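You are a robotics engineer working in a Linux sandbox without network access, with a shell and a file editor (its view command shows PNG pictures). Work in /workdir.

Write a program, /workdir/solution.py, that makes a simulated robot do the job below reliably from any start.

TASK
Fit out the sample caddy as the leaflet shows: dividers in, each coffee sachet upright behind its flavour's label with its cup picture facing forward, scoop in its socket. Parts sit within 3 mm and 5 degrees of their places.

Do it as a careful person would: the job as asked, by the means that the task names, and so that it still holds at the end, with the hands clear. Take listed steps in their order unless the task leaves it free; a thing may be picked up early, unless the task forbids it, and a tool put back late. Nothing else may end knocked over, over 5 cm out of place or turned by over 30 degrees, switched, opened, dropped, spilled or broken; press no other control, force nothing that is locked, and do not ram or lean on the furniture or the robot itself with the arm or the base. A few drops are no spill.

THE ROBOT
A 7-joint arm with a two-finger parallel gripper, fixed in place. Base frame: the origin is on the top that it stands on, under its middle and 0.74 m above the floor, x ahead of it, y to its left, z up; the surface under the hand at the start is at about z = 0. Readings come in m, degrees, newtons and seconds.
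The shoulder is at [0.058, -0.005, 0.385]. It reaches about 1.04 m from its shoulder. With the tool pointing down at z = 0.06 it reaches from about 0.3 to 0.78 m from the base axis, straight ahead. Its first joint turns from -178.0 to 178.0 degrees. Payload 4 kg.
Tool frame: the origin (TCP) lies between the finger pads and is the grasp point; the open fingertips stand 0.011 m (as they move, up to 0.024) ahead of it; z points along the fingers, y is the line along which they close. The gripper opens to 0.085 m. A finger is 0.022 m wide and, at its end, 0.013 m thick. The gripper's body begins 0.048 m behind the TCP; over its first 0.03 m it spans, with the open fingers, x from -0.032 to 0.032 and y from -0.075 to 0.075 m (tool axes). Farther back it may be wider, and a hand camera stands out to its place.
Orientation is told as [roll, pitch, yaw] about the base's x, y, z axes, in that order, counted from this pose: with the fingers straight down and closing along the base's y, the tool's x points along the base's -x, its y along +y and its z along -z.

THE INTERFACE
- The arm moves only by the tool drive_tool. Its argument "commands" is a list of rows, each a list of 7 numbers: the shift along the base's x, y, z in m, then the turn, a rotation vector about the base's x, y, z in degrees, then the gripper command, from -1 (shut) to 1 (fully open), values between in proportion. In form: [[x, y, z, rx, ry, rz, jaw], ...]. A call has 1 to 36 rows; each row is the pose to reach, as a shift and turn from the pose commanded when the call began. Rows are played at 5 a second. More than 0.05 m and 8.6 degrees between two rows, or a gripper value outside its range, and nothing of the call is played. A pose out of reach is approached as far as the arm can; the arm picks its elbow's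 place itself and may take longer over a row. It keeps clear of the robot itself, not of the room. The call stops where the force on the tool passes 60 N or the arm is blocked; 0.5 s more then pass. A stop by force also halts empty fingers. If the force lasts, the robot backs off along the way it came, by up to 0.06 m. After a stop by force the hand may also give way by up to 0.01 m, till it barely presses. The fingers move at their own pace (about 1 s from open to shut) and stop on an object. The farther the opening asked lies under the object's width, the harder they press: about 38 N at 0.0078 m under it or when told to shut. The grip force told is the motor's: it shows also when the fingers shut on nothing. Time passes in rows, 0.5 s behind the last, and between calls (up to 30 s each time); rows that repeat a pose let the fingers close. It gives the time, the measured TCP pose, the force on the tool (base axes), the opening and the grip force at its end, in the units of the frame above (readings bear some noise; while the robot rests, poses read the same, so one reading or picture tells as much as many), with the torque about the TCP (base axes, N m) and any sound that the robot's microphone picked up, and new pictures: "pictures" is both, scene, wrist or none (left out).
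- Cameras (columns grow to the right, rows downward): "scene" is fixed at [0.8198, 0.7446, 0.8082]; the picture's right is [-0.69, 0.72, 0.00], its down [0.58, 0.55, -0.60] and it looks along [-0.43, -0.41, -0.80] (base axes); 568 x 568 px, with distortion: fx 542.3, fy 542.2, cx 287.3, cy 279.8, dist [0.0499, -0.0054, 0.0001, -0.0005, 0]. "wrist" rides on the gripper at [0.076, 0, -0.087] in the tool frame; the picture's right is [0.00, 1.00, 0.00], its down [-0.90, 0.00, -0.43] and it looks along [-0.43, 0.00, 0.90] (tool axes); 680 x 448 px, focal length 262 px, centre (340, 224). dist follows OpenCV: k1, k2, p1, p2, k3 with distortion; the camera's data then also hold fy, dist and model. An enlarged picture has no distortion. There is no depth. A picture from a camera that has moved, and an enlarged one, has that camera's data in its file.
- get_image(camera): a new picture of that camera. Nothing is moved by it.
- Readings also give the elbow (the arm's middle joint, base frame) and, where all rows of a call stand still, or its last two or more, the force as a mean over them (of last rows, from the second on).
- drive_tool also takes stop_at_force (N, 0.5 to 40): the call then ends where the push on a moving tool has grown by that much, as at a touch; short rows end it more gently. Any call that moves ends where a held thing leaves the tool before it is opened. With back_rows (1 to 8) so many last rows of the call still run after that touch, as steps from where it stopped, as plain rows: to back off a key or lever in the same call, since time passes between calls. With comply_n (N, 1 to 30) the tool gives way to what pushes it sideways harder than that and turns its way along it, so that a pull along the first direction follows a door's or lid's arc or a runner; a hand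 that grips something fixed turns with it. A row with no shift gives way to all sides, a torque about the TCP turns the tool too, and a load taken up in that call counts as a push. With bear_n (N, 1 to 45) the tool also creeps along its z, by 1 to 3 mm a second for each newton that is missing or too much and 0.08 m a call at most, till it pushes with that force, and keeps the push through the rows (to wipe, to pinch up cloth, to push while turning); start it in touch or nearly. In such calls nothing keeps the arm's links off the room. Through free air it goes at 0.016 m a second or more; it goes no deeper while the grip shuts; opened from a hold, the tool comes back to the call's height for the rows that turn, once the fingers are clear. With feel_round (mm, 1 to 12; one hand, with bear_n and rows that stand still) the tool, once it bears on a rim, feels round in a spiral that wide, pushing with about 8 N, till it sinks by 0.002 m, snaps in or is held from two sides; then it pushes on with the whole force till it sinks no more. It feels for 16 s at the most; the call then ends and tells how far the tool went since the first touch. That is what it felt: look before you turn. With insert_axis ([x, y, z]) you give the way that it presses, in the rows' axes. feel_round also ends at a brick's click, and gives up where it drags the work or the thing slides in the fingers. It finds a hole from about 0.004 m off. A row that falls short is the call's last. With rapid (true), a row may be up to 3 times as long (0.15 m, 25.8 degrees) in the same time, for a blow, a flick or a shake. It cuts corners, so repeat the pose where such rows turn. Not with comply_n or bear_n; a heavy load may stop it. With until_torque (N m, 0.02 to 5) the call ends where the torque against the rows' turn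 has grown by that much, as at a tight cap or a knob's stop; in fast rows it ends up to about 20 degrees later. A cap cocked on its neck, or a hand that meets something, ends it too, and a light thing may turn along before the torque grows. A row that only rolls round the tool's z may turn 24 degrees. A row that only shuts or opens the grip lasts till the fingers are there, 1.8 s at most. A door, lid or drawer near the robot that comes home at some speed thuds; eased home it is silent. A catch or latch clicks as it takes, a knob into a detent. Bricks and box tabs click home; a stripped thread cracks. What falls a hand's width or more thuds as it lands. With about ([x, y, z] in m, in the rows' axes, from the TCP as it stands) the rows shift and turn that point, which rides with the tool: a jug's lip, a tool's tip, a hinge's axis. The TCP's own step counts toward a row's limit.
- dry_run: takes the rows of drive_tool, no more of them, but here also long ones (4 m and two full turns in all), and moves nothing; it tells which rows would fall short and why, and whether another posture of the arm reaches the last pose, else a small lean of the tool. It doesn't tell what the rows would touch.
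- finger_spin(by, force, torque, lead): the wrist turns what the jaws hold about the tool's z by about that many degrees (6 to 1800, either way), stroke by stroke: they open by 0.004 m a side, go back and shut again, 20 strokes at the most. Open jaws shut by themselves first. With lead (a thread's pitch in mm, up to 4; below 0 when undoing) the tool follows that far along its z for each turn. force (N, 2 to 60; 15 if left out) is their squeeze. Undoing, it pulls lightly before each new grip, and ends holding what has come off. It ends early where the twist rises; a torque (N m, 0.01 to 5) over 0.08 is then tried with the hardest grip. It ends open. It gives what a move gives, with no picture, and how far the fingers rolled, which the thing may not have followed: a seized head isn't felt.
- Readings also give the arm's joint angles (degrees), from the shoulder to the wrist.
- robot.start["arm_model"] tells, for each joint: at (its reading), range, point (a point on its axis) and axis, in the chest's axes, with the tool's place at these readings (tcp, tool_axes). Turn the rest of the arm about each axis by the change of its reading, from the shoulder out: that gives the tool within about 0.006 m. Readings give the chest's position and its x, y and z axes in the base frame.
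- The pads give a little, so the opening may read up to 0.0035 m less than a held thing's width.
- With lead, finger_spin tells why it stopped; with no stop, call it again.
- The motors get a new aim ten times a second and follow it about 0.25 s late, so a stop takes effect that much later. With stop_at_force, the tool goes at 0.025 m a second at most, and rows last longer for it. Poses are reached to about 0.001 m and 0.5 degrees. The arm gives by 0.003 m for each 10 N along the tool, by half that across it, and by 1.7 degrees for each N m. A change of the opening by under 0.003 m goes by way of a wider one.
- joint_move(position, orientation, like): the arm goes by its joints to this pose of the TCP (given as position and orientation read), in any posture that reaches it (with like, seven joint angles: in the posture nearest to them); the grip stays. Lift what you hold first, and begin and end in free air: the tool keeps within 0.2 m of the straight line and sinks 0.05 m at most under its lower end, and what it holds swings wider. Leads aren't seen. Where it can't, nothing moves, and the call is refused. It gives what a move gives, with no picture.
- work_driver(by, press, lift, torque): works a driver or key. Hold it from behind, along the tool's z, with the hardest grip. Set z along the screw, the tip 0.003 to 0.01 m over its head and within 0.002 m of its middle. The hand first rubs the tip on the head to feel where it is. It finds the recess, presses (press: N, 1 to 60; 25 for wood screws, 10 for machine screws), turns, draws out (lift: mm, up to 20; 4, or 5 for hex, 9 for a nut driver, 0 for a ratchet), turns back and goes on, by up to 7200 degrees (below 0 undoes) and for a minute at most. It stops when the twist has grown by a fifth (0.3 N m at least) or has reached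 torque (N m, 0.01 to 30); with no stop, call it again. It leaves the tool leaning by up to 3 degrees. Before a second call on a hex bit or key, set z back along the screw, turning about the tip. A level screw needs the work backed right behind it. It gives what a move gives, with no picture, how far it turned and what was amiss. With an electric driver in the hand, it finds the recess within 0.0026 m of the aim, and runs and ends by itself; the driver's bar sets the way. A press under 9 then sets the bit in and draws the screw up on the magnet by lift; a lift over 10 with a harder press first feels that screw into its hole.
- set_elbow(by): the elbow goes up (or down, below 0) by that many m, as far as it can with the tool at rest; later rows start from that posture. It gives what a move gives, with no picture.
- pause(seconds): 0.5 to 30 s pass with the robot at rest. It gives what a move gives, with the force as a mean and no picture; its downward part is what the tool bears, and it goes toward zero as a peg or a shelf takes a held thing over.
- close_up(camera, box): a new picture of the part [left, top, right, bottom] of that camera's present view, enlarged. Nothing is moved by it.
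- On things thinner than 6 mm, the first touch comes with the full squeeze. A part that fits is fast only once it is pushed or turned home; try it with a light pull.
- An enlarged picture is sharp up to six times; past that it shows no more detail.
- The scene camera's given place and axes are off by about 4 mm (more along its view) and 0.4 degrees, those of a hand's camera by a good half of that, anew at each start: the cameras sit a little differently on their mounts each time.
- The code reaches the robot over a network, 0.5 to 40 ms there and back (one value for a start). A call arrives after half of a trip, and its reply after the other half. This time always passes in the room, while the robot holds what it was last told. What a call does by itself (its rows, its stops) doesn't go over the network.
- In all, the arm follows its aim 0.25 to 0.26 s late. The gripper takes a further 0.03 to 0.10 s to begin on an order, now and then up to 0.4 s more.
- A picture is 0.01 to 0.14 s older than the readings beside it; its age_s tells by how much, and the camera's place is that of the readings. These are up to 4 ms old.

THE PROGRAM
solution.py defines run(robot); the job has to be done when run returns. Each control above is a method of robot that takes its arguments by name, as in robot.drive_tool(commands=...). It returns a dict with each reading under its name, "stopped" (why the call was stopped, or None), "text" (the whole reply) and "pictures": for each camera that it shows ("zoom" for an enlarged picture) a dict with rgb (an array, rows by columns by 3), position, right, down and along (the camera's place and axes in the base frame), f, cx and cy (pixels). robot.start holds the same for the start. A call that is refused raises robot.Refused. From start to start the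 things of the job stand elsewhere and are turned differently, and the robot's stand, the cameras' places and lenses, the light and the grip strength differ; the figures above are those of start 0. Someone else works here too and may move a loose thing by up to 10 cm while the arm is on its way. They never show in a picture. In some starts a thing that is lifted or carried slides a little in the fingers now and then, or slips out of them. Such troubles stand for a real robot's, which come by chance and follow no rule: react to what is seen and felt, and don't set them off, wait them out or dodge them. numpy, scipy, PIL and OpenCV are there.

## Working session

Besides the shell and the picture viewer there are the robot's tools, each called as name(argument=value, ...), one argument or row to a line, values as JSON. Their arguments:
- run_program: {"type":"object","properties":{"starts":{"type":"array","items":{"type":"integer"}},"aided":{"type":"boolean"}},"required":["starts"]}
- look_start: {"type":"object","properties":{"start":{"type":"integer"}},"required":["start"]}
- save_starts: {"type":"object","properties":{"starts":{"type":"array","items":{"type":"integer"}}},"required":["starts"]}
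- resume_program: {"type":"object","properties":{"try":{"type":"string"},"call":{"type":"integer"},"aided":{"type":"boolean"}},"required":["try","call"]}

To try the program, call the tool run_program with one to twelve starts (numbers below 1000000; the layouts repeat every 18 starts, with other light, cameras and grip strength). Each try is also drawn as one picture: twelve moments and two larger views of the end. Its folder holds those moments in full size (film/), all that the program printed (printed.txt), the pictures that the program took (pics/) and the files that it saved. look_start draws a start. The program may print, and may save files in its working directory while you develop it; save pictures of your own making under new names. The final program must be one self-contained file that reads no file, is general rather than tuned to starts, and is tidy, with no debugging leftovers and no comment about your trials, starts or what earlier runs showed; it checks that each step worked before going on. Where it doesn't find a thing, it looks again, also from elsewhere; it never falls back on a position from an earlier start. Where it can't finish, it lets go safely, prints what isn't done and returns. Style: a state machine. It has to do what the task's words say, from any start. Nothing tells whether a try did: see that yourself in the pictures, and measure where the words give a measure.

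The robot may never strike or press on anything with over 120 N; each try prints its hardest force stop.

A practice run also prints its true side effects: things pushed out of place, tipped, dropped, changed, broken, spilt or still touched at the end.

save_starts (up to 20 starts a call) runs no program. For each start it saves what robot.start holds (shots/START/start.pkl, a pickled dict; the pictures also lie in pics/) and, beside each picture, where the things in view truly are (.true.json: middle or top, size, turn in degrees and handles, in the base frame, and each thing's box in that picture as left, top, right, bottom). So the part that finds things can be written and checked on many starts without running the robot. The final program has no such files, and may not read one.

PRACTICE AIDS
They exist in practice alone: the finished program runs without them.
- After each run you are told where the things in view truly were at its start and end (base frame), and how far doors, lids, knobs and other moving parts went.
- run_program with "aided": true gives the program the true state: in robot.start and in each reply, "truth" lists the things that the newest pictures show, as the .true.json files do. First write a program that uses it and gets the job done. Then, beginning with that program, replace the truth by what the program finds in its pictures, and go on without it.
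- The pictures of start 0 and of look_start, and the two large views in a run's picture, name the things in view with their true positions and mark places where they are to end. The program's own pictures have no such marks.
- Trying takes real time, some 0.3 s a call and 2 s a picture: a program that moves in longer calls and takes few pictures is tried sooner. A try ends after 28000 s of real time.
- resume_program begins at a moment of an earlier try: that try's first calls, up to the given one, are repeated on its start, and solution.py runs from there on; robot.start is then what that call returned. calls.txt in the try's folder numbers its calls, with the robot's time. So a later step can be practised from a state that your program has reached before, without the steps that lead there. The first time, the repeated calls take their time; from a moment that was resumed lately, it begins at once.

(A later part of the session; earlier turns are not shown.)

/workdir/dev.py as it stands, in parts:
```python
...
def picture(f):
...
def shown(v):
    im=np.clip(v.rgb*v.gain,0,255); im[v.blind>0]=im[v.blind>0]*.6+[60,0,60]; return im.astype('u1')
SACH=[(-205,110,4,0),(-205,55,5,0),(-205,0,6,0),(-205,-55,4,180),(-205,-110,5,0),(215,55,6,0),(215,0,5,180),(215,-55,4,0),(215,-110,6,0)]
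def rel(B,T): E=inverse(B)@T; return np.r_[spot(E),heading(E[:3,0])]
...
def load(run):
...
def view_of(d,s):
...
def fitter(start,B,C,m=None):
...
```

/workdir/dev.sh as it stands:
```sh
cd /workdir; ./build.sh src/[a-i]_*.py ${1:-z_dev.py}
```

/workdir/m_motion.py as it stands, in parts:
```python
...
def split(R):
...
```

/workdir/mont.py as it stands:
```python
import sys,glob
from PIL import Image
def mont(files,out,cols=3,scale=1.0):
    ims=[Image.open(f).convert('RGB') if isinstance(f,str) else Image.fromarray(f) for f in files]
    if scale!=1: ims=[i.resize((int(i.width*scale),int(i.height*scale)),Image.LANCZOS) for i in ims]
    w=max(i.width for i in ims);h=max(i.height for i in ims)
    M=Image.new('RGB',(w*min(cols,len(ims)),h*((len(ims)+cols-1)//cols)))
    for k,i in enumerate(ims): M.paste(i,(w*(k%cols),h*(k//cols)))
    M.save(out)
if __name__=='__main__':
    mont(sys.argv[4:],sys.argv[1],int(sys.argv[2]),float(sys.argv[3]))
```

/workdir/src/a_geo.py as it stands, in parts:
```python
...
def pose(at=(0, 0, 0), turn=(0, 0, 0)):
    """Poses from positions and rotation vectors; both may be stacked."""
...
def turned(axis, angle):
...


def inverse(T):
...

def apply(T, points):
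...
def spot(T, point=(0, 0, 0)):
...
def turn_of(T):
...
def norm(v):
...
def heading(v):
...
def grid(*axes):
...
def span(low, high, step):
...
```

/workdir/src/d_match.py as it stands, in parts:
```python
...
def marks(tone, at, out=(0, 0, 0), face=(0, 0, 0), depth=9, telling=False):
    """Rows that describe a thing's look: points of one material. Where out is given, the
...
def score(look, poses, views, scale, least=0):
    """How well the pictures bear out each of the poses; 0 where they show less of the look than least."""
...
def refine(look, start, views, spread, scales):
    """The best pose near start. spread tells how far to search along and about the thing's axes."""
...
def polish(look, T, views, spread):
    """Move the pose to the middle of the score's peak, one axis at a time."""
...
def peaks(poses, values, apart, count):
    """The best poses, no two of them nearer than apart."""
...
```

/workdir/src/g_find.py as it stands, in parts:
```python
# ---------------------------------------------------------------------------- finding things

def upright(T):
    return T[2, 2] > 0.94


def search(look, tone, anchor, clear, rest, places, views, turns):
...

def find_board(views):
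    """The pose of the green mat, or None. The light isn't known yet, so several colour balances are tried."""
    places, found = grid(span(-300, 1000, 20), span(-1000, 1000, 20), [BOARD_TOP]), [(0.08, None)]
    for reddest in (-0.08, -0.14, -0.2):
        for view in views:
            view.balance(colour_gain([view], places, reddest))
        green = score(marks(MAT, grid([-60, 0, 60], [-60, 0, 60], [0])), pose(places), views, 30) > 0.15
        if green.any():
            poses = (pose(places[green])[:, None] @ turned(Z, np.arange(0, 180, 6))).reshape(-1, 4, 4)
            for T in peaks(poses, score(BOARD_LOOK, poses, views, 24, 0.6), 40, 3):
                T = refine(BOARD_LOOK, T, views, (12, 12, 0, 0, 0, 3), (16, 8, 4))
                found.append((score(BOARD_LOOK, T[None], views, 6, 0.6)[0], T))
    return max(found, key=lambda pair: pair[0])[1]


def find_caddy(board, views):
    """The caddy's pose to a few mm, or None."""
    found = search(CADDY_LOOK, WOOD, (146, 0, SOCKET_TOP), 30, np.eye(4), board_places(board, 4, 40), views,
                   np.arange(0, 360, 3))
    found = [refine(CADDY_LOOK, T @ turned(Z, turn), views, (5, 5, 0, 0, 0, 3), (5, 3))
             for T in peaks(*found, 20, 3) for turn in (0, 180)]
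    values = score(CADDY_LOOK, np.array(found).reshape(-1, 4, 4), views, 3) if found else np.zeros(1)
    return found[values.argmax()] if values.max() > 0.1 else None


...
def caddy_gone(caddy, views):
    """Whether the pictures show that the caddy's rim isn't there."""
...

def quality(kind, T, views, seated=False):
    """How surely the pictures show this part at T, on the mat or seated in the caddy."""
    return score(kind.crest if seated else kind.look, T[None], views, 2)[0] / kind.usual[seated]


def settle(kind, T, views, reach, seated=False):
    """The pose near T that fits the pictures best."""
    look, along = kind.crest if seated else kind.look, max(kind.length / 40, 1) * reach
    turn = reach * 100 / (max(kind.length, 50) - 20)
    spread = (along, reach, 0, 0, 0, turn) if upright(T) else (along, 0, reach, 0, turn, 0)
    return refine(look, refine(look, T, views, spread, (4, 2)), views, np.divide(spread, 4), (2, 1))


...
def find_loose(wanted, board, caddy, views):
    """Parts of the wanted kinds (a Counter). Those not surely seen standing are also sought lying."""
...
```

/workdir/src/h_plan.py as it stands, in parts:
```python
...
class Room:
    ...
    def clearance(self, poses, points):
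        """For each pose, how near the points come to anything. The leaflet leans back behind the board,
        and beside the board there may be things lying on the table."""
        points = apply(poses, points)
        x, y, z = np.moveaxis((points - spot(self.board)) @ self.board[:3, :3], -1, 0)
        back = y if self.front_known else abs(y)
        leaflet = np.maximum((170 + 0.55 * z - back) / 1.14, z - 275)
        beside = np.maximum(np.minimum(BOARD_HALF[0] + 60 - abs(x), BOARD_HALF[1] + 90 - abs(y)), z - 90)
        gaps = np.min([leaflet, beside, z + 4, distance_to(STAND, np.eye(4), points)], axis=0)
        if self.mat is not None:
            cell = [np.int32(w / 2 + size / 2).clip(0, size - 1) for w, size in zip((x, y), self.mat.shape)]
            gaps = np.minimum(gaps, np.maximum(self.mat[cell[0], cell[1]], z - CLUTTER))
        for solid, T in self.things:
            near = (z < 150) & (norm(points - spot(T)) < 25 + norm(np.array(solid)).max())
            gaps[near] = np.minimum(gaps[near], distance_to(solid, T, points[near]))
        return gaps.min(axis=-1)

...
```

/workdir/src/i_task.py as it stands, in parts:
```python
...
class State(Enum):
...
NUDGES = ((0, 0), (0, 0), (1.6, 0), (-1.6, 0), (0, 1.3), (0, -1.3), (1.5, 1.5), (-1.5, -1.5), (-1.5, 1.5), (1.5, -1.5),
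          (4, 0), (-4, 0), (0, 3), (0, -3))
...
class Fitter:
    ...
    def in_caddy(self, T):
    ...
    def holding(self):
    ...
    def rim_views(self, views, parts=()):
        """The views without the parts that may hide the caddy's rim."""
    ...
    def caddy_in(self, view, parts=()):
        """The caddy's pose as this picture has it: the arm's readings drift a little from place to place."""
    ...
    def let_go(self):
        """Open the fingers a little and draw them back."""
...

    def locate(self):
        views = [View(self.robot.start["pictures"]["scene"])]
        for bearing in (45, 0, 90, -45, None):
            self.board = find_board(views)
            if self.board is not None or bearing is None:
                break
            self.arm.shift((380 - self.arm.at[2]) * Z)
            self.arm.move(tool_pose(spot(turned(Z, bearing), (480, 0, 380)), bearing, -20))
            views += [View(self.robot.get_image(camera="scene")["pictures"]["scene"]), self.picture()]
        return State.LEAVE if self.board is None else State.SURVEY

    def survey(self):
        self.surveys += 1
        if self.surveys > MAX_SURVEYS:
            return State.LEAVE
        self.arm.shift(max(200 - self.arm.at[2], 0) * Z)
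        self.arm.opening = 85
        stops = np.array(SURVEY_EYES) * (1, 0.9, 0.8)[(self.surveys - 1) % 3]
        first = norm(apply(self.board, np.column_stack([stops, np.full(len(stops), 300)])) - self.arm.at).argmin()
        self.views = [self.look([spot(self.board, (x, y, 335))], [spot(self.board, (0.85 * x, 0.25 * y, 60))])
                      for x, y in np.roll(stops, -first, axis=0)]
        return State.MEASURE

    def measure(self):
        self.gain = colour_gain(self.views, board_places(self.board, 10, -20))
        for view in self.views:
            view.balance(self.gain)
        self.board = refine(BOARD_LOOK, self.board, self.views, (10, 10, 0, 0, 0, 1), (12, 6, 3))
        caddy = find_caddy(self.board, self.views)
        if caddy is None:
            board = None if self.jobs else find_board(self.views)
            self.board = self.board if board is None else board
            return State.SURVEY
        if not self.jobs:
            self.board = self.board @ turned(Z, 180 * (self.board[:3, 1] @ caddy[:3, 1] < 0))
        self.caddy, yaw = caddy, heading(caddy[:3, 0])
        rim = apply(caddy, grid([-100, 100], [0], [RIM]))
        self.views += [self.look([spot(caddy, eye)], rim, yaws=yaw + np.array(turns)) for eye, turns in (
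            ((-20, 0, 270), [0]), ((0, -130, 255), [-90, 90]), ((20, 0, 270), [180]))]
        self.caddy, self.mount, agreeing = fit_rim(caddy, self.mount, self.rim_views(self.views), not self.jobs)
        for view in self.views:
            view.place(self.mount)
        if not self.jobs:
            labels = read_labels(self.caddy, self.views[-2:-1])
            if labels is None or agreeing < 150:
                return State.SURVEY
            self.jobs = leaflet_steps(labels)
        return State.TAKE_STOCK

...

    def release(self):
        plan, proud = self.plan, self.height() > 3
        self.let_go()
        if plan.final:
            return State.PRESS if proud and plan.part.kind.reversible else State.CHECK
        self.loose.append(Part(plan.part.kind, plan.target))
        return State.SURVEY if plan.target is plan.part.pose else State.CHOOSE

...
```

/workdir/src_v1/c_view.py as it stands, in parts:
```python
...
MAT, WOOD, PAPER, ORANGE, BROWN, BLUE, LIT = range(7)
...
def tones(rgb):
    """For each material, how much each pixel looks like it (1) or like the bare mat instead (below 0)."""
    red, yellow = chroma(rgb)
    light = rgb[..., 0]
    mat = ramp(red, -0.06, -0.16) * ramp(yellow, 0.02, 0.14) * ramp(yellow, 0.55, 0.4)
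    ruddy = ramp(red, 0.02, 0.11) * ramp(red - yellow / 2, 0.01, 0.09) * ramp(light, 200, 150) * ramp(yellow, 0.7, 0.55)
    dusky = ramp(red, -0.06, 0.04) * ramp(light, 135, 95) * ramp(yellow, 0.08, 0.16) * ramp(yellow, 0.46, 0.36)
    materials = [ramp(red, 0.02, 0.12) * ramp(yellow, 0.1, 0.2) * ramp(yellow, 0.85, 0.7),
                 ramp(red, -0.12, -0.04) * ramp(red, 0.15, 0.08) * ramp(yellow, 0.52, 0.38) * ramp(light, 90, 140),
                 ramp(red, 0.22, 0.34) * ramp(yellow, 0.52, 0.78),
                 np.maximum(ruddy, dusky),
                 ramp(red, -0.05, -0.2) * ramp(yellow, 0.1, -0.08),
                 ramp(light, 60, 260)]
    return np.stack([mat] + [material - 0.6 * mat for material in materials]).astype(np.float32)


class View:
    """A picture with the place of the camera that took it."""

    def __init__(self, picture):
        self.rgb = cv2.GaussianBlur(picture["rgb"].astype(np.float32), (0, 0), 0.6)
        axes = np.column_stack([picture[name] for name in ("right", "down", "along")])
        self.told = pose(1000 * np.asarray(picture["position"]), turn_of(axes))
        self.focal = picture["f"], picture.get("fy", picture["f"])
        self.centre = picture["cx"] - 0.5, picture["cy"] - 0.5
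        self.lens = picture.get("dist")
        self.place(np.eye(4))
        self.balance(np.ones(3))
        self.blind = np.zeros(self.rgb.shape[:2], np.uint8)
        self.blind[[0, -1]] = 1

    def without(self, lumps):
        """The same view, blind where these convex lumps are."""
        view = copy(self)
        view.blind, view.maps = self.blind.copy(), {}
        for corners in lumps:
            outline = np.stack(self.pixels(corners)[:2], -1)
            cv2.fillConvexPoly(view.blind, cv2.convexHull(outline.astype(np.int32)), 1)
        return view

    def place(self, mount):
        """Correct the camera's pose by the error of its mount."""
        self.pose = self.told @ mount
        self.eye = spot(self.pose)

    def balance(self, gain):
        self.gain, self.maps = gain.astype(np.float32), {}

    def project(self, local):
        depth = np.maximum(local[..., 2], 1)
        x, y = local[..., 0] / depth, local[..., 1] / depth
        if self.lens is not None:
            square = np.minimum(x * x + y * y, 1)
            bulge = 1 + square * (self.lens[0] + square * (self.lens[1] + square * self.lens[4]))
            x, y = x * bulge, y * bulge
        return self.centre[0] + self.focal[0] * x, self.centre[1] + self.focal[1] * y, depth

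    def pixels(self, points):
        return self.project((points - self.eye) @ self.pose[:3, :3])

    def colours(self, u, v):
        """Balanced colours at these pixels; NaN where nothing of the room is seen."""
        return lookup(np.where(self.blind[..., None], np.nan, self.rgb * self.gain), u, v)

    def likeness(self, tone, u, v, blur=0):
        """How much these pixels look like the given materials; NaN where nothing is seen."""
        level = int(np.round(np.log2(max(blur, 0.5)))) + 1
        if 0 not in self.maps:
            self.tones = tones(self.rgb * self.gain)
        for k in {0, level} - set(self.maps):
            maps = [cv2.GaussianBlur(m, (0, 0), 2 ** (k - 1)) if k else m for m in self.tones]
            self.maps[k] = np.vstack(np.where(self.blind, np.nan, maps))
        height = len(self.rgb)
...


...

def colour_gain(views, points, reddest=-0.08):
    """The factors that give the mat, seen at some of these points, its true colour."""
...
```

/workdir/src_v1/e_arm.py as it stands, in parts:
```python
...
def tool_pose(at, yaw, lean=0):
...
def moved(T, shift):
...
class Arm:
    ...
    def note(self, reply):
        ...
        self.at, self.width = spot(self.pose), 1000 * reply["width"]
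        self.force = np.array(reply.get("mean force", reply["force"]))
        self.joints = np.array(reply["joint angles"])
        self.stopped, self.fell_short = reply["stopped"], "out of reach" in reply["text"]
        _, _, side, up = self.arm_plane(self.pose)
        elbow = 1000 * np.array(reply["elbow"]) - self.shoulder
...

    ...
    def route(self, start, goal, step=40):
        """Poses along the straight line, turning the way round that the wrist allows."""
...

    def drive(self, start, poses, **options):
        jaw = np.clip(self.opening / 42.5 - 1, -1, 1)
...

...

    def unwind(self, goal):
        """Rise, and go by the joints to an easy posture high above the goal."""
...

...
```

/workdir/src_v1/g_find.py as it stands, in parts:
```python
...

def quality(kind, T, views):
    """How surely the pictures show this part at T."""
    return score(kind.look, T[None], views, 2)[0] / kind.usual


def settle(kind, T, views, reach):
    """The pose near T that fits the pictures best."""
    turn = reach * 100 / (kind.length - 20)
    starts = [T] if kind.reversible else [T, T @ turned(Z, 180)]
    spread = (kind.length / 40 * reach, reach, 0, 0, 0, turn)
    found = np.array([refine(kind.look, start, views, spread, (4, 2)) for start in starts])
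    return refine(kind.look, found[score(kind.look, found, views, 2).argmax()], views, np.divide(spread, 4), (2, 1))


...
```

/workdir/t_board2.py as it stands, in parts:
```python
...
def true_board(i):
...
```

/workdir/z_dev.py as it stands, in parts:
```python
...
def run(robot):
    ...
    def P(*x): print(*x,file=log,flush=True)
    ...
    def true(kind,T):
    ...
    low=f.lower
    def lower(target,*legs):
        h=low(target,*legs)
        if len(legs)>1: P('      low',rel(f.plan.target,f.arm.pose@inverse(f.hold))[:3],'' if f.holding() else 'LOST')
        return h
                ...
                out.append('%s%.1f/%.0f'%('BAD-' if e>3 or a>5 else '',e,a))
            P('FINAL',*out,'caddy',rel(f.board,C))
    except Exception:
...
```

```bash
cd /workdir && cat t_board2.py par.sh; python3 - <<'E'
s=open('src/c_view.py').read()
a=s.index('class View:'); b=s.index('def colour_gain(')
s=s[:a]+'''class View:
    """A picture with the place of the camera that took it."""

    def __init__(self, picture):
        self.rgb = cv2.GaussianBlur(np.uint8(picture["rgb"]), (0, 0), 0.6)
        axes = np.column_stack([picture[name] for name in ("right", "down", "along")])
        self.told = pose(1000 * np.asarray(picture["position"]), turn_of(axes))
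        self.focal = picture["f"], picture.get("fy", picture["f"])
        self.centre = picture["cx"] - 0.5, picture["cy"] - 0.5
        self.lens = picture.get("dist")
        self.place(np.eye(4))
        self.balance(np.ones(3))
        self.clear = np.full(self.rgb.shape[:2], 255, np.uint8)

    def without(self, lumps):
        """The same view, blind where these convex lumps are."""
        view = copy(self)
        view.clear = self.clear.copy()
        for corners in lumps:
            outline = np.stack(self.pixels(corners)[:2], -1)
            cv2.fillConvexPoly(view.clear, cv2.convexHull(outline.astype(np.int32)), 0)
        return view

    def place(self, mount):
        """Correct the camera's pose by the error of its mount."""
        self.pose = self.told @ mount
        self.eye = spot(self.pose)

    def balance(self, gain):
        self.gain, self.maps = gain.astype(np.float32), {}

    def project(self, local):
        depth = np.maximum(local[..., 2], 1)
        x, y = local[..., 0] / depth, local[..., 1] / depth
        if self.lens is not None:
            square = np.minimum(x * x + y * y, 1)
            bulge = 1 + square * (self.lens[0] + square * (self.lens[1] + square * self.lens[4]))
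            x, y = x * bulge, y * bulge
        return self.centre[0] + self.focal[0] * x, self.centre[1] + self.focal[1] * y, depth

    def pixels(self, points):
        return self.project((points - self.eye) @ self.pose[:3, :3])

    def colours(self, u, v):
        """Balanced colours at these pixels; NaN where nothing of the room is seen."""
        return np.where(lookup(self.clear, u, v)[..., None] == 255, lookup(self.rgb * self.gain, u, v), np.nan)

    def tone_maps(self, level):
        """The tones as bytes, one map under the other, blurred twice as much at each level."""
        if level not in self.maps:
            self.maps[level] = (cv2.GaussianBlur(self.tone_maps(0), (0, 0), 2 ** (level - 1)) if level else
                                np.uint8(100.5 + 100 * np.vstack(tones(self.rgb * self.gain))))
        return self.maps[level]

    def likeness(self, tone, u, v, blur=0):
        """How much these pixels look like the given materials; NaN where nothing is seen."""
        maps = self.tone_maps(int(np.round(np.log2(max(blur, 0.5)))) + 1)
        values = lookup(maps, u, v + len(self.rgb) * tone) * np.float32(0.01) - 1
        return np.where(lookup(self.clear, u, v) == 255, values, np.float32("nan"))


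def lookup(image, u, v):
    """The image's values between its pixels; 0 outside it."""
    maps = np.zeros((2, 1 + u.size // 1000, 1000), np.float32)
    maps.reshape(2, -1)[:, :u.size] = u.ravel(), v.ravel()
    values = cv2.remap(image, *maps.clip(-9, 9999), cv2.INTER_LINEAR)
    return values.reshape(maps[0].size, -1)[:u.size].reshape(u.shape + image.shape[2:])


'''+s[b:]
s=s.replace("return np.stack([mat] + [material - 0.6 * mat for material in materials]).astype(np.float32)","return [mat] + [material - 0.6 * mat for material in materials]")
open('src/c_view.py','w').write(s)
s=open('dev.py').read()
s=s.replace("im[v.blind>0]=im[v.blind>0]*.6","im[v.clear==0]=im[v.clear==0]*.6")
open('dev.py','w').write(s)
E
```

```text
exec(open('/workdir/dev.py').read())
def true_board(i):
    th=[t for c in ('scene','wrist') for t in json.load(open(f'shots/{i}/pics/000_{c}.true.json'))['things'] if t['name']=='long divider']
    B=turned(Z,th[0]['yaw']); return pose(np.array(th[0]['centre'])*1000-spot(B,(0,65,28)))@B
E=[]
for i in sorted(int(x.split('/')[1]) for x in glob.glob('shots/*'))[int(sys.argv[1])::2]:
    d=pickle.load(open(f'shots/{i}/start.pkl','rb')); v=View(d['pictures']['scene']); t=time.time(); B=find_board([v])
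    e=rel(true_board(i),B) if B is not None else np.full(4,999); E.append([i,norm(e[:2]),abs(wrap(e[3],180)),0 if B is None else score(BOARD_LOOK,B[None],[v],6)[0],time.time()-t])
E=np.array(E); print(E[E[:,1]>20],E.max(0),E.min(0))
export OMP_NUM_THREADS=1 OPENBLAS_NUM_THREADS=1; cd /workdir; python3 $1 0 > /tmp/o0 2>&1 & python3 $1 1 > /tmp/o1 2>&1; wait; cat /tmp/o0 /tmp/o1
```

```bash
cd /workdir && python3 - <<'E'
s=open('src/c_view.py').read()
a=s.index('    def tone_maps('); b=s.index('def lookup(')
s=s[:a]+'''    def tone_maps(self, level):
        """The tones as bytes, blurred twice as much at each level."""
        if level not in self.maps:
            self.maps[level] = np.uint8([cv2.GaussianBlur(m, (0, 0), 2 ** (level - 1)) for m in self.tone_maps(0)]
                                        if level else 100.5 + 100 * np.array(tones(self.rgb * self.gain)))
        return self.maps[level]

    def likeness(self, tone, u, v, blur=0):
        """How much these pixels look like the given materials; NaN where nothing is seen."""
        maps, (height, width) = self.tone_maps(int(np.round(np.log2(max(blur, 0.5)))) + 1), self.clear.shape
        values = lookup(maps.reshape(-1, width), u, v + height * tone) * np.float32(0.01) - 1
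        return np.where(lookup(self.clear, u, v) == 255, values, np.float32("nan"))


'''+s[b:]
open('src/c_view.py','w').write(s)
E
bash par.sh t_board2.py; cat > /tmp/a.py <<'E'
exec(open('t_board2.py').read().split('E=[]')[0])
ims=[]
for i in (53,):
    d=pickle.load(open(f'shots/{i}/start.pkl','rb')); v=View(d['pictures']['scene']); views=[v]; B=true_board(i)
    places=grid(span(-300, 1000, 20), span(-1000, 1000, 20), [BOARD_TOP])
    for reddest in (-0.08, -0.14, -0.2):
        v.balance(colour_gain([v], places, reddest)); ims.append(v.tone_maps(0)[0])
        green = score(marks(MAT, grid([-60, 0, 60], [-60, 0, 60], [0])), pose(places), views, 30) > 0.15
        poses = (pose(places[green])[:, None] @ turned(Z, np.arange(0, 180, 6))).reshape(-1, 4, 4)
        print(reddest,v.gain,'true',score(BOARD_LOOK,B[None],views,24),score(BOARD_LOOK,B[None],views,6))
        for T in peaks(poses, score(BOARD_LOOK, poses, views, 24, 0.6), 40, 3):
            T2 = refine(BOARD_LOOK, T, views, (12, 12, 0, 0, 0, 3), (16, 8, 4)); print(rel(B,T),score(BOARD_LOOK,T[None],views,24),rel(B,T2),score(BOARD_LOOK,T2[None],views,6))
Image.fromarray(np.hstack(ims)).save('/tmp/o.png')
E
python3 /tmp/a.py
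```

```text
[[ 53.   190.25   0.62   0.13   2.32]] [1017.    190.25    0.65    0.52    4.32] [0.   1.07 0.01 0.13 1.47]
[] [1018.     17.94    0.68    0.45    3.77] [1.   0.68 0.02 0.1  1.48]
-0.08 [1.02 1.03 1.04] true [0.07] [0.11]
[0. 0. 0. 0.] [0.07] [ 1.77  3.19  0.   -0.41] [0.13]
[180.   0.   0.   0.] [0.05] [190.16   2.03   0.    -0.65] [0.14]
[280.   0.   0.   0.] [0.03] [284.85   0.88   0.    -0.66] [0.07]
-0.14 [1.02 1.02 1.03] true [0.07] [0.1]
[0. 0. 0. 0.] [0.07] [ 1.68  3.47  0.   -0.47] [0.12]
[180.   0.   0.   0.] [0.05] [190.48   2.02   0.    -0.64] [0.13]
[280.   0.   0.   0.] [0.03] [284.73   1.07   0.    -0.6 ] [0.07]
-0.2 [1.02 1.01 1.02] true [0.07] [0.1]
[0. 0. 0. 0.] [0.07] [ 1.47  3.21  0.   -0.43] [0.12]
[180.   0.   0.   0.] [0.05] [190.65   2.15   0.    -0.59] [0.13]
[280.   0.   0.   0.] [0.03] [284.87   1.13   0.    -0.6 ] [0.07]
```

```bash
cd /workdir && python3 - <<'E'
s=open('src/g_find.py').read()
a=s.index('def find_board('); b=s.index('def find_caddy(')
s=s[:a]+'''def find_board(views):
    """The pose of the green mat, or None: it has to take in the green that is seen, and its edges have to show.
    The light isn't known yet, so several colour balances are tried."""
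    places, found = grid(span(-300, 1000, 20), span(-1000, 1000, 20), [BOARD_TOP]), [(0.05, None)]

    def rating(poses, scale):
        inside = [np.mean(np.all(abs(apply(T, green)[:, :2]) < BOARD_HALF + 10, axis=1)) for T in inverse(poses)]
        return score(BOARD_LOOK, poses, views, scale, 0.6) * (inside / np.max(inside).clip(0.9)) ** 6

    for reddest in (-0.08, -0.14, -0.2):
        for view in views:
            view.balance(colour_gain([view], places, reddest))
        green = places[score(marks(MAT, (0, 0, 0)), pose(places), views, 4) > 0.4]
        middles = places[score(marks(MAT, grid([-60, 0, 60], [-60, 0, 60], [0])), pose(places), views, 30) > 0.15]
        if len(green) and len(middles):
            poses = (pose(middles)[:, None] @ turned(Z, np.arange(0, 180, 6))).reshape(-1, 4, 4)
            poses = np.array([refine(BOARD_LOOK, T, views, (12, 12, 0, 0, 0, 3), (16, 8, 4))
                              for T in peaks(poses, rating(poses, 24) + 1e-9, 40, 3)])
            found += zip(rating(poses, 6), poses)
    return max(found, key=lambda pair: pair[0])[1]


'''+s[b:]
open('src/g_find.py','w').write(s)
E
sed -i 's/E\[:,1\]>20/E[:,1]>9/' t_board2.py; bash par.sh t_board2.py
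```

```text
[[   0.     13.02    0.1     0.36   10.2 ]
 [   2.     10.45    0.24    0.26    8.32]
 [   6.      9.15    0.47    0.13    7.13]
 [   8.      9.79    0.25    0.18    7.44]
 [  16.     10.02    0.62    0.16    6.59]
 [  20.     10.58    0.21    0.47    6.51]
 [  24.     13.46    0.29    0.28    6.8 ]
 [  32.     13.78    0.22    0.22    6.21]
 [1005.     11.87    0.03    0.16    4.79]] [1017.     13.78    0.68    0.52   35.31] [0.   1.09 0.03 0.12 4.79]
[[  27.     13.37    0.43    0.34    6.54]
 [  31.     17.84    0.07    0.28    5.75]
 [1012.     10.36    0.02    0.17    5.23]] [1018.     17.84    0.68    0.45   43.38] [1.   0.68 0.   0.1  4.32]
```

```bash
cd /workdir && python3 - <<'E'
from PIL import Image
import numpy as np
ims=[np.array(Image.open(f'shots/{i}/pics/000_scene.png').convert('RGB').resize((220,220))) for i in range(1000,1018)]
Image.fromarray(np.vstack([np.hstack(ims[k:k+6]) for k in (0,6,12)])).save('/tmp/o.png')
E
```

```text
(no output)
```

View /tmp/o.png

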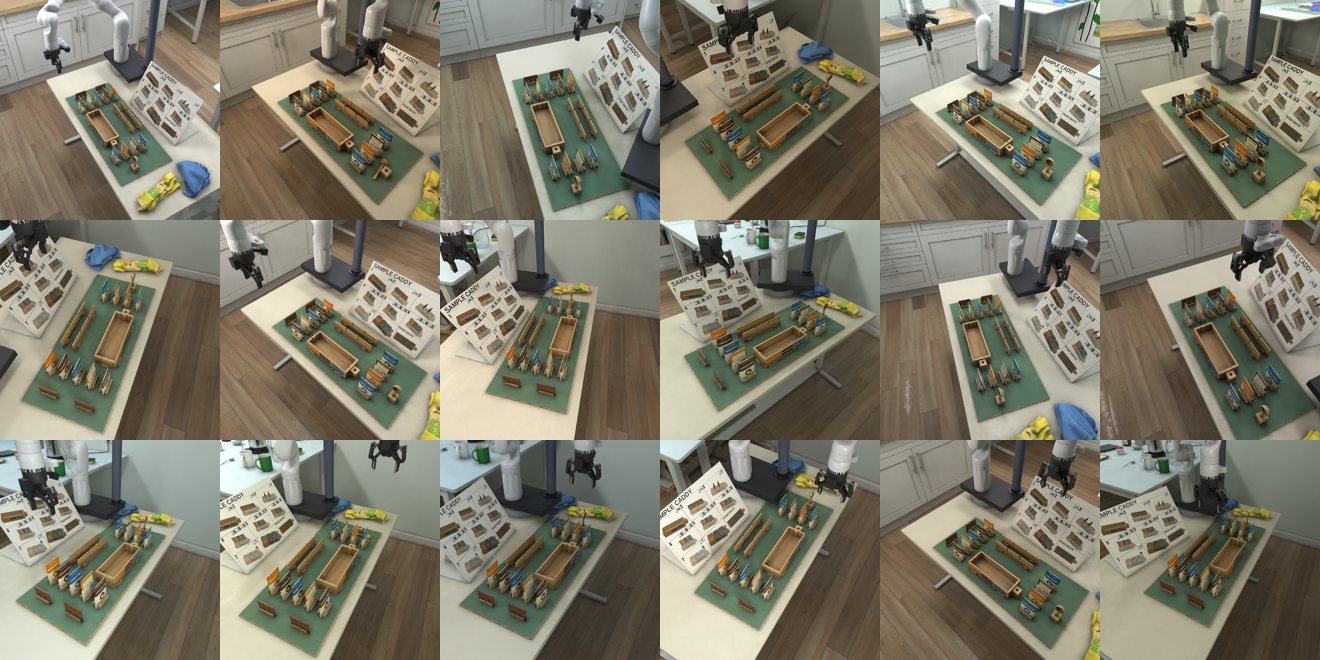

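```bash
cd /workdir && python3 - <<'E'
s=open('src/g_find.py').read()
a=s.index('def find_board('); b=s.index('def find_caddy(')
s=s[:a]+'''def fit_board(views):
    """How surely the pictures show the mat, and its pose. It has to take in the green, and its edges have to show."""
    def green(points, scale):
        return WORKSPACE[score(marks(MAT, points), pose(WORKSPACE), views, scale) > 0.2]

    def taken_in(poses):
        return np.array([np.all(abs(apply(T, seen)[:, :2]) < BOARD_HALF + 10, axis=1).sum() for T in inverse(poses)])

    seen, middles = green((0, 0, 0), 4), green(grid([-60, 0, 60], [-60, 0, 60], [0]), 30)
    poses = (pose(middles[::1 + len(middles) // 500])[:, None] @ turned(Z, np.arange(0, 180, 6))).reshape(-1, 4, 4)
    counts = taken_in(poses)
    if not counts.any():
        return 0, None
    poses = poses[counts > 0.85 * counts.max()]
    poses = np.array([refine(BOARD_LOOK, T, views, (12, 12, 0, 0, 0, 3), (16, 8, 4))
                      for T in peaks(poses, score(BOARD_LOOK, poses, views, 24, 0.6) + 1e-9, 40, 4)])
    values = score(BOARD_LOOK, poses, views, 6, 0.6) * (taken_in(poses) / counts.max()) ** 6
    return values.max(), poses[values.argmax()]


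def find_board(views):
    """The pose of the mat, or None. The light isn't known yet, so several colour balances are tried."""
    found = [(0.07, None)]
    for reddest in (-0.08, -0.14, -0.2):
        for view in views:
            view.balance(colour_gain([view], WORKSPACE, reddest))
        found.append(fit_board(views))
    return max(found, key=lambda pair: pair[0])[1]


'''+s[b:]
s=s.replace('''def quality(kind, T, views, seated=False):
    """How surely the pictures show this part at T, on the mat or seated in the caddy."""
    return score(kind.crest if seated else kind.look, T[None], views, 2)[0] / kind.usual[seated]


def settle(kind, T, views, reach, seated=False):
    """The pose near T that fits the pictures best."""
    look, along = kind.crest if seated else kind.look, max(kind.length / 40, 1) * reach
    turn = reach * 100 / (max(kind.length, 50) - 20)
    spread = (along, reach, 0, 0, 0, turn) if upright(T) else (along, 0, reach, 0, turn, 0)
    return refine(look, refine(look, T, views, spread, (4, 2)), views, np.divide(spread, 4), (2, 1))
''','''def quality(kind, T, views):
    """How surely the pictures show this part at T."""
    return score(kind.look, T[None], views, 2)[0] / kind.usual[0]


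def settle(kind, T, views, reach):
    """The pose near T that fits the pictures best, for a part that stays on the mat."""
    turn, long = 100 / (max(kind.length, 50) - 20), (max(kind.length / 40, 1), 1, 1, 1, 1, 1)
    free = np.array((1, 1, 0, 0, 0, turn) if upright(T) else (1, 0, 1, 0, turn, 0))
    for spread, scales in ((reach, (4, 2)), (reach / 4, (2, 1))):
        T = refine(kind.look, T, views, spread * free * long, scales)
    return polish(kind.look, T, views, free * (2.5, 1.5, 1.5, 1.5, 1.5, 1.5))
''')
s=s.replace('''# ---------------------------------------------------------------------------- finding things

''','''# ---------------------------------------------------------------------------- finding things

WORKSPACE = grid(span(-300, 1000, 20), span(-1000, 1000, 20), [BOARD_TOP])


''')
open('src/g_find.py','w').write(s)

s=open('src/h_plan.py').read()
s=s.replace('''        points = apply(poses, points)
        x, y, z''','''        if len(poses) > 300:
            return np.concatenate([self.clearance(half, points) for half in np.array_split(poses, 2)])
        points = apply(poses, points)
        x, y, z''')
open('src/h_plan.py','w').write(s)
E
bash par.sh t_board2.py; python3 - <<'E'
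import json,glob
for f in sorted(glob.glob('/workdir/shots/*/pics/000_scene.true.json'),key=lambda f:int(f.split('/')[3])):
    for t in json.load(open(f))['things']:
        if t['tilt']>3: print(f.split('/')[3],int(f.split('/')[3])%18,t['name'],t['centre'],t['yaw'],t['tilt'])
E
```

```text
[[   0.     13.      0.14    0.36    2.45]
 [   2.     10.43    0.24    0.26    1.8 ]
 [   6.      9.17    0.47    0.13    3.15]
 [   8.      9.95    0.27    0.18    3.32]
 [  16.     10.13    0.61    0.16    2.39]
 [  20.     10.75    0.2     0.47    2.45]
 [  24.     13.5     0.26    0.28    3.56]
 [  32.     13.8     0.22    0.22    3.91]
 [1005.     12.79    0.32    0.16    3.43]] [1017.     13.8     0.68    0.52    5.85] [0.   1.25 0.03 0.12 1.8 ]
[[27.   13.36  0.44  0.23  3.19]
 [31.   18.    0.08  0.28  3.26]] [1018.     18.      0.7     0.45    5.14] [1.   0.5  0.03 0.1  1.88]
5 5 coffee scoop [0.077, 0.429, 0.017] -174.0 90
11 11 coffee scoop [0.409, 0.725, 0.017] -78.0 90
23 5 coffee scoop [0.077, 0.429, 0.017] -174.0 90
29 11 coffee scoop [0.409, 0.725, 0.017] -78.0 90
41 5 coffee scoop [0.077, 0.429, 0.017] -174.0 90
47 11 coffee scoop [0.409, 0.725, 0.017] -78.0 90
1001 11 coffee scoop [0.409, 0.725, 0.017] -78.0 90
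1013 5 coffee scoop [0.077, 0.429, 0.017] -174.0 90Traceback (most recent call last):
  File "<stdin>", line 4, in <module>
KeyError: 'tilt'
```

```bash
cd /workdir && grep -n "def " src/g_find.py src/d_match.py | cut -c1-110 && grep -n "len(poses) > 300" src/h_plan.py && grep -n "self.pose\b\|arm\.pose\b" src/e_arm.py src/h_plan.py src/i_task.py | cut -c1-170
```

```text
src/g_find.py:6:def upright(T):
src/g_find.py:10:def search(look, tone, anchor, clear, rest, places, views, turns):
src/g_find.py:22:def board_places(board, step, margin):
src/g_find.py:27:def fit_board(views):
src/g_find.py:29:    def green(points, scale):
src/g_find.py:32:    def taken_in(poses):
src/g_find.py:47:def find_board(views):
src/g_find.py:57:def find_caddy(board, views):
src/g_find.py:67:def rim_edges(caddy, view, reach):
src/g_find.py:84:def fit_rim(caddy, mount, views, free_mount):
src/g_find.py:89:    def poses(x):
src/g_find.py:92:    def misfit(x):
src/g_find.py:109:def caddy_gone(caddy, views):
src/g_find.py:115:def read_labels(caddy, views):
src/g_find.py:117:    def support(kind, x):
src/g_find.py:126:def distance_to(solid, T, points):
src/g_find.py:133:def find_parts(kind, places, views, standing, taken, count):
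src/g_find.py:150:def quality(kind, T, views):
src/g_find.py:155:def settle(kind, T, views, reach):
src/g_find.py:164:def sits(kind, seat, views):
src/g_find.py:171:def overlap(part, other):
src/g_find.py:175:def surest(guesses, wanted):
src/g_find.py:185:def find_loose(wanted, board, caddy, views):
src/g_find.py:199:def open_mat(board, views, parts):
src/d_match.py:6:def marks(tone, at, out=(0, 0, 0), face=(0, 0, 0), depth=9, telling=False):
src/d_match.py:16:def evidence(look, poses, views, scale):
src/d_match.py:45:def score(look, poses, views, scale, least=0):
src/d_match.py:54:def displaced(look, T, steps):
src/d_match.py:60:def refine(look, start, views, spread, scales):
src/d_match.py:74:def polish(look, T, views, spread):
src/d_match.py:84:def peaks(poses, values, apart, count):
33:        if len(poses) > 300:
src/e_arm.py:51:        self.pose = pose(1000 * np.array(reply["position"]), turn) @ turned(Y, 180)
src/e_arm.py:52:        self.at, self.width = spot(self.pose), 1000 * reply["width"]
src/e_arm.py:56:        _, _, side, up = self.arm_plane(self.pose)
src/e_arm.py:110:        start, poses = self.pose, [*poses, poses[-1]]
src/e_arm.py:118:        return self.follow(self.route(self.pose, goal, step), **options)
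src/e_arm.py:121:        return self.move(moved(self.pose, by), step, **options)
src/e_arm.py:140:        self.drive(self.pose, [self.pose] * 2)
src/e_arm.py:144:        return View(picture).without(apply(self.pose, lump) for lump in hand_outline(self.width))
src/h_plan.py:169:        start, end = (moved(T, max(height - T[2, 3], 0) * Z) for T in (arm.pose, goal))
src/h_plan.py:172:        legs = [arm.route(arm.pose, start), across, arm.route(end, goal)]
src/i_task.py:106:        self.arm.move(self.arm.pose @ pose(-by * Z), 15)
src/i_task.py:248:        error = inverse(tool) @ arm.pose
src/i_task.py:277:        return (self.arm.pose @ inverse(self.hold))[2, 3] - self.plan.target[2, 3]
```

```bash
cd /workdir && grep -c "left the tool" runs/016*/log.txt | tr '\n' ' '; python3 - <<'E'
s=open('src/e_arm.py').read()
s=s.replace('''        self.joints = np.array(reply["joint angles"])
''','''        self.joints = np.array(reply["joint angles"])
        self.mean, self.doubt = self.pose, 1
''')
s=s.replace('''        self.force = np.array(reply.get("mean force", reply["force"]))
''','')
a=s.index('    def drive('); b=s.index('    def unwind(')
s=s[:a]+'''    def drive(self, poses, **options):
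        """The arm lands a little differently each time, so moves count from the mean of its nearby landings."""
        start, jaw = self.mean, np.clip(self.opening / 42.5 - 1, -1, 1)
        rows = np.array([[*(spot(T) - spot(start)) / 1000, *turn_of(T @ inverse(start)), jaw] for T in poses])
        doubt = self.doubt + (norm(rows[-1, :3]) / 0.15 + norm(rows[-1, 3:6]) / 20) ** 2
        self.note(self.robot.drive_tool(commands=rows.tolist(), **options))
        if self.stopped or self.fell_short:
            return False
        self.mean, self.doubt = moved(self.pose, (spot(poses[-1]) - self.at) / (1 + doubt)), doubt / (1 + doubt)
        return True

    def follow(self, poses, **options):
        """Go through the poses; False if the arm was stopped or fell short."""
        batches = np.array_split(np.array([*poses, poses[-1]]), 1 + len(poses) // 22)
        return all(self.drive(batch, **options) for batch in batches)

    def move(self, goal, step=40, **options):
        return self.follow(self.route(self.mean, goal, step), **options)

    def shift(self, by, step=40, **options):
        return self.move(moved(self.mean, by), step, **options)

'''+s[b:]
s=s.replace("self.drive(self.pose, [self.pose] * 2)","self.follow([self.mean])")
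open('src/e_arm.py','w').write(s)

s=open('src/i_task.py').read()
s=s.replace("self.arm.move(self.arm.pose @ pose(-by * Z), 15)","self.arm.move(self.arm.mean @ pose(-by * Z), 15)")
a=s.index('    def locate('); b=s.index('    def survey(')
s=s[:a]+'''    def set_board(self, board):
        """Take this as the board's pose, turned to face the way that the caddy does."""
        front = board if self.caddy is None else self.caddy
        self.board = board @ turned(Z, 180 * (board[:3, 1] @ front[:3, 1] < 0))

    def locate(self):
        for bearing in (45, 0, 90, -45, None):
            self.views.append(View(self.robot.get_image(camera="scene")["pictures"]["scene"]))
            board = find_board(self.views)
            if board is not None:
                self.set_board(board)
                return State.SURVEY
            if bearing is not None:
                self.arm.shift((380 - self.arm.at[2]) * Z)
                self.arm.move(tool_pose(spot(turned(Z, bearing), (480, 0, 380)), bearing, -20))
                self.views.append(self.picture())
        return State.LEAVE

'''+s[b:]
a=s.index('        self.board = refine(BOARD_LOOK'); b=s.index('        rim = apply(caddy')
s=s[:a]+'''        value, board = fit_board(self.views)
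        if value < 0.07:
            return State.LOCATE
        shift, caddy = norm(spot(board) - spot(self.board)), find_caddy(board, self.views)
        self.caddy = self.caddy if caddy is None else caddy
        self.racks = self.racks if shift < 5 else []
        self.set_board(board)
        if caddy is None or shift > 40:
            return State.SURVEY
        yaw = heading(caddy[:3, 0])
'''+s[b:]
a=s.index('    def lower('); b=s.index('    def release(')
s=s[:a]+'''    def line_up(self, target):
        """Bring the held part to this pose. The arm turns in coarse steps, so a long part may need a few goes."""
        goal = target @ self.hold
        self.arm.move(goal, 8, stop_at_force=3)
        for _ in range(5):
            if self.arm.stopped or abs(turn_of(self.arm.pose @ inverse(goal))[2]) * self.plan.part.kind.length < 35:
                break
            self.arm.follow([goal @ turned(Z, 2), goal])

    def lower(self, foot, *legs):
        """Lower the held part toward this place of its foot, in legs of (height, step), till it touches."""
        for height, step in legs:
            if not self.arm.shift(foot + height * Z - spot(self.arm.mean @ inverse(self.hold)), step, stop_at_force=3):
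                break

    def insert(self):
        target, mouth = self.plan.target, self.mouth()
        self.line_up(moved(target, (mouth + 27) * Z))
        if self.in_caddy(target):
            view = self.picture()
            if caddy_gone(self.caddy, self.rim_views([view])):
                return State.PUT_BACK
            target = self.caddy_in(view) @ inverse(self.caddy) @ target
        for nudge in NUDGES:
            self.line_up(target @ pose(nudge) if not upright(target) else target @ pose((*nudge, mouth + 22)))
            self.lower(spot(target, (*nudge, 0)), (mouth + 14, 8), (mouth - 8, 2), (12, 8), (-4, 3))
            if not self.holding():
                self.let_go()
                return State.CHECK if self.plan.final else State.SURVEY
            if self.height() < mouth - 14:
                return State.RELEASE
            self.arm.shift(max(mouth + 22 - self.height(), 5) * Z, 8)
        return State.PUT_BACK

'''+s[b:]
s=s.replace('''            self.line_up(target @ pose(nudge) if not upright(target) else target @ pose((*nudge, mouth + 22)))
            self.lower(spot(target, (*nudge, 0)), (mouth + 14, 8), (mouth - 8, 2), (12, 8), (-4, 3))
''','''            aim = target @ pose((*nudge, 0))
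            self.line_up(moved(aim, (mouth + 22) * Z))
            self.lower(spot(aim), (mouth + 14, 8), (mouth - 8, 2), (12, 8), (-4, 3))
''')
open('src/i_task.py','w').write(s)

s=open('z_dev.py').read()
s=s.replace("""        if len(legs)>1: P('      low',rel(f.plan.target,f.arm.pose@inverse(f.hold))[:3],""","""        P('      low',rel(f.plan.target,f.arm.pose@inverse(f.hold))[:3],'aim',(target-spot(f.plan.target))[:2]@f.plan.target[:2,:2],'tq',np.array(last['r']['torque'])@f.plan.target[:3,:3]*10,""")
s=s.replace("""            P('FINAL',*out,""","""            P('FINAL',*out,'rss',__import__('resource').getrusage(0).ru_maxrss//1000,""")
open('z_dev.py','w').write(s)
E
bash dev.sh; cat > /tmp/a.py <<'E'
exec(open('dev.py').read())
import resource
for rn in ['016_start53','016_start39']:
    d=load(rn); vs=[view_of(d,s) for s in d['shots'][:11]]; t=time.time(); val,B=fit_board(vs[:8]); print(val,rel(d['board'],B),time.time()-t)
    t=time.time(); C=find_caddy(B,vs[:8]); print(rel(B,C),time.time()-t)
f=fitter(3,d['board'],d['caddy']); t=time.time(); L=find_loose(Counter(j.kind for j in f.jobs),d['board'],d['caddy'],vs); print(len(L),[round(quality(p.kind,p.pose,vs),1) for p in L],time.time()-t,resource.getrusage(0).ru_maxrss/1000)
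E
python3 /tmp/a.py
```

```text
runs/016_start38/log.txt:0 runs/016_start39/log.txt:0 runs/016_start40/log.txt:0 runs/016_start42/log.txt:0 runs/016_start43/log.txt:0 runs/016_start44/log.txt:0 runs/016_start45/log.txt:0 runs/016_start46/log.txt:0 runs/016_start49/log.txt:0 runs/016_start51/log.txt:0 runs/016_start52/log.txt:0 runs/016_start53/log.txt:0 1407 /workdir/solution.py
0.3015693291321614 [-182.01   -0.3     0.      0.04] 2.3604979515075684
[ -5.81 -74.95   0.    -0.21] 3.3537867069244385
0.3768846157118831 [ -3.72   2.01   0.   179.99] 2.8606975078582764
[  3.93  74.89   0.   179.93] 3.775714874267578
14 [np.float64(2.2), np.float64(2.1), np.float64(1.8), np.float64(1.8), np.float64(1.6), np.float64(1.5), np.float64(1.3), np.float64(1.2), np.float64(1.2), np.float64(1.1), np.float64(1.0), np.float64(1.0), np.float64(0.7), np.float64(0.6)] 30.83030080795288 286.596
```

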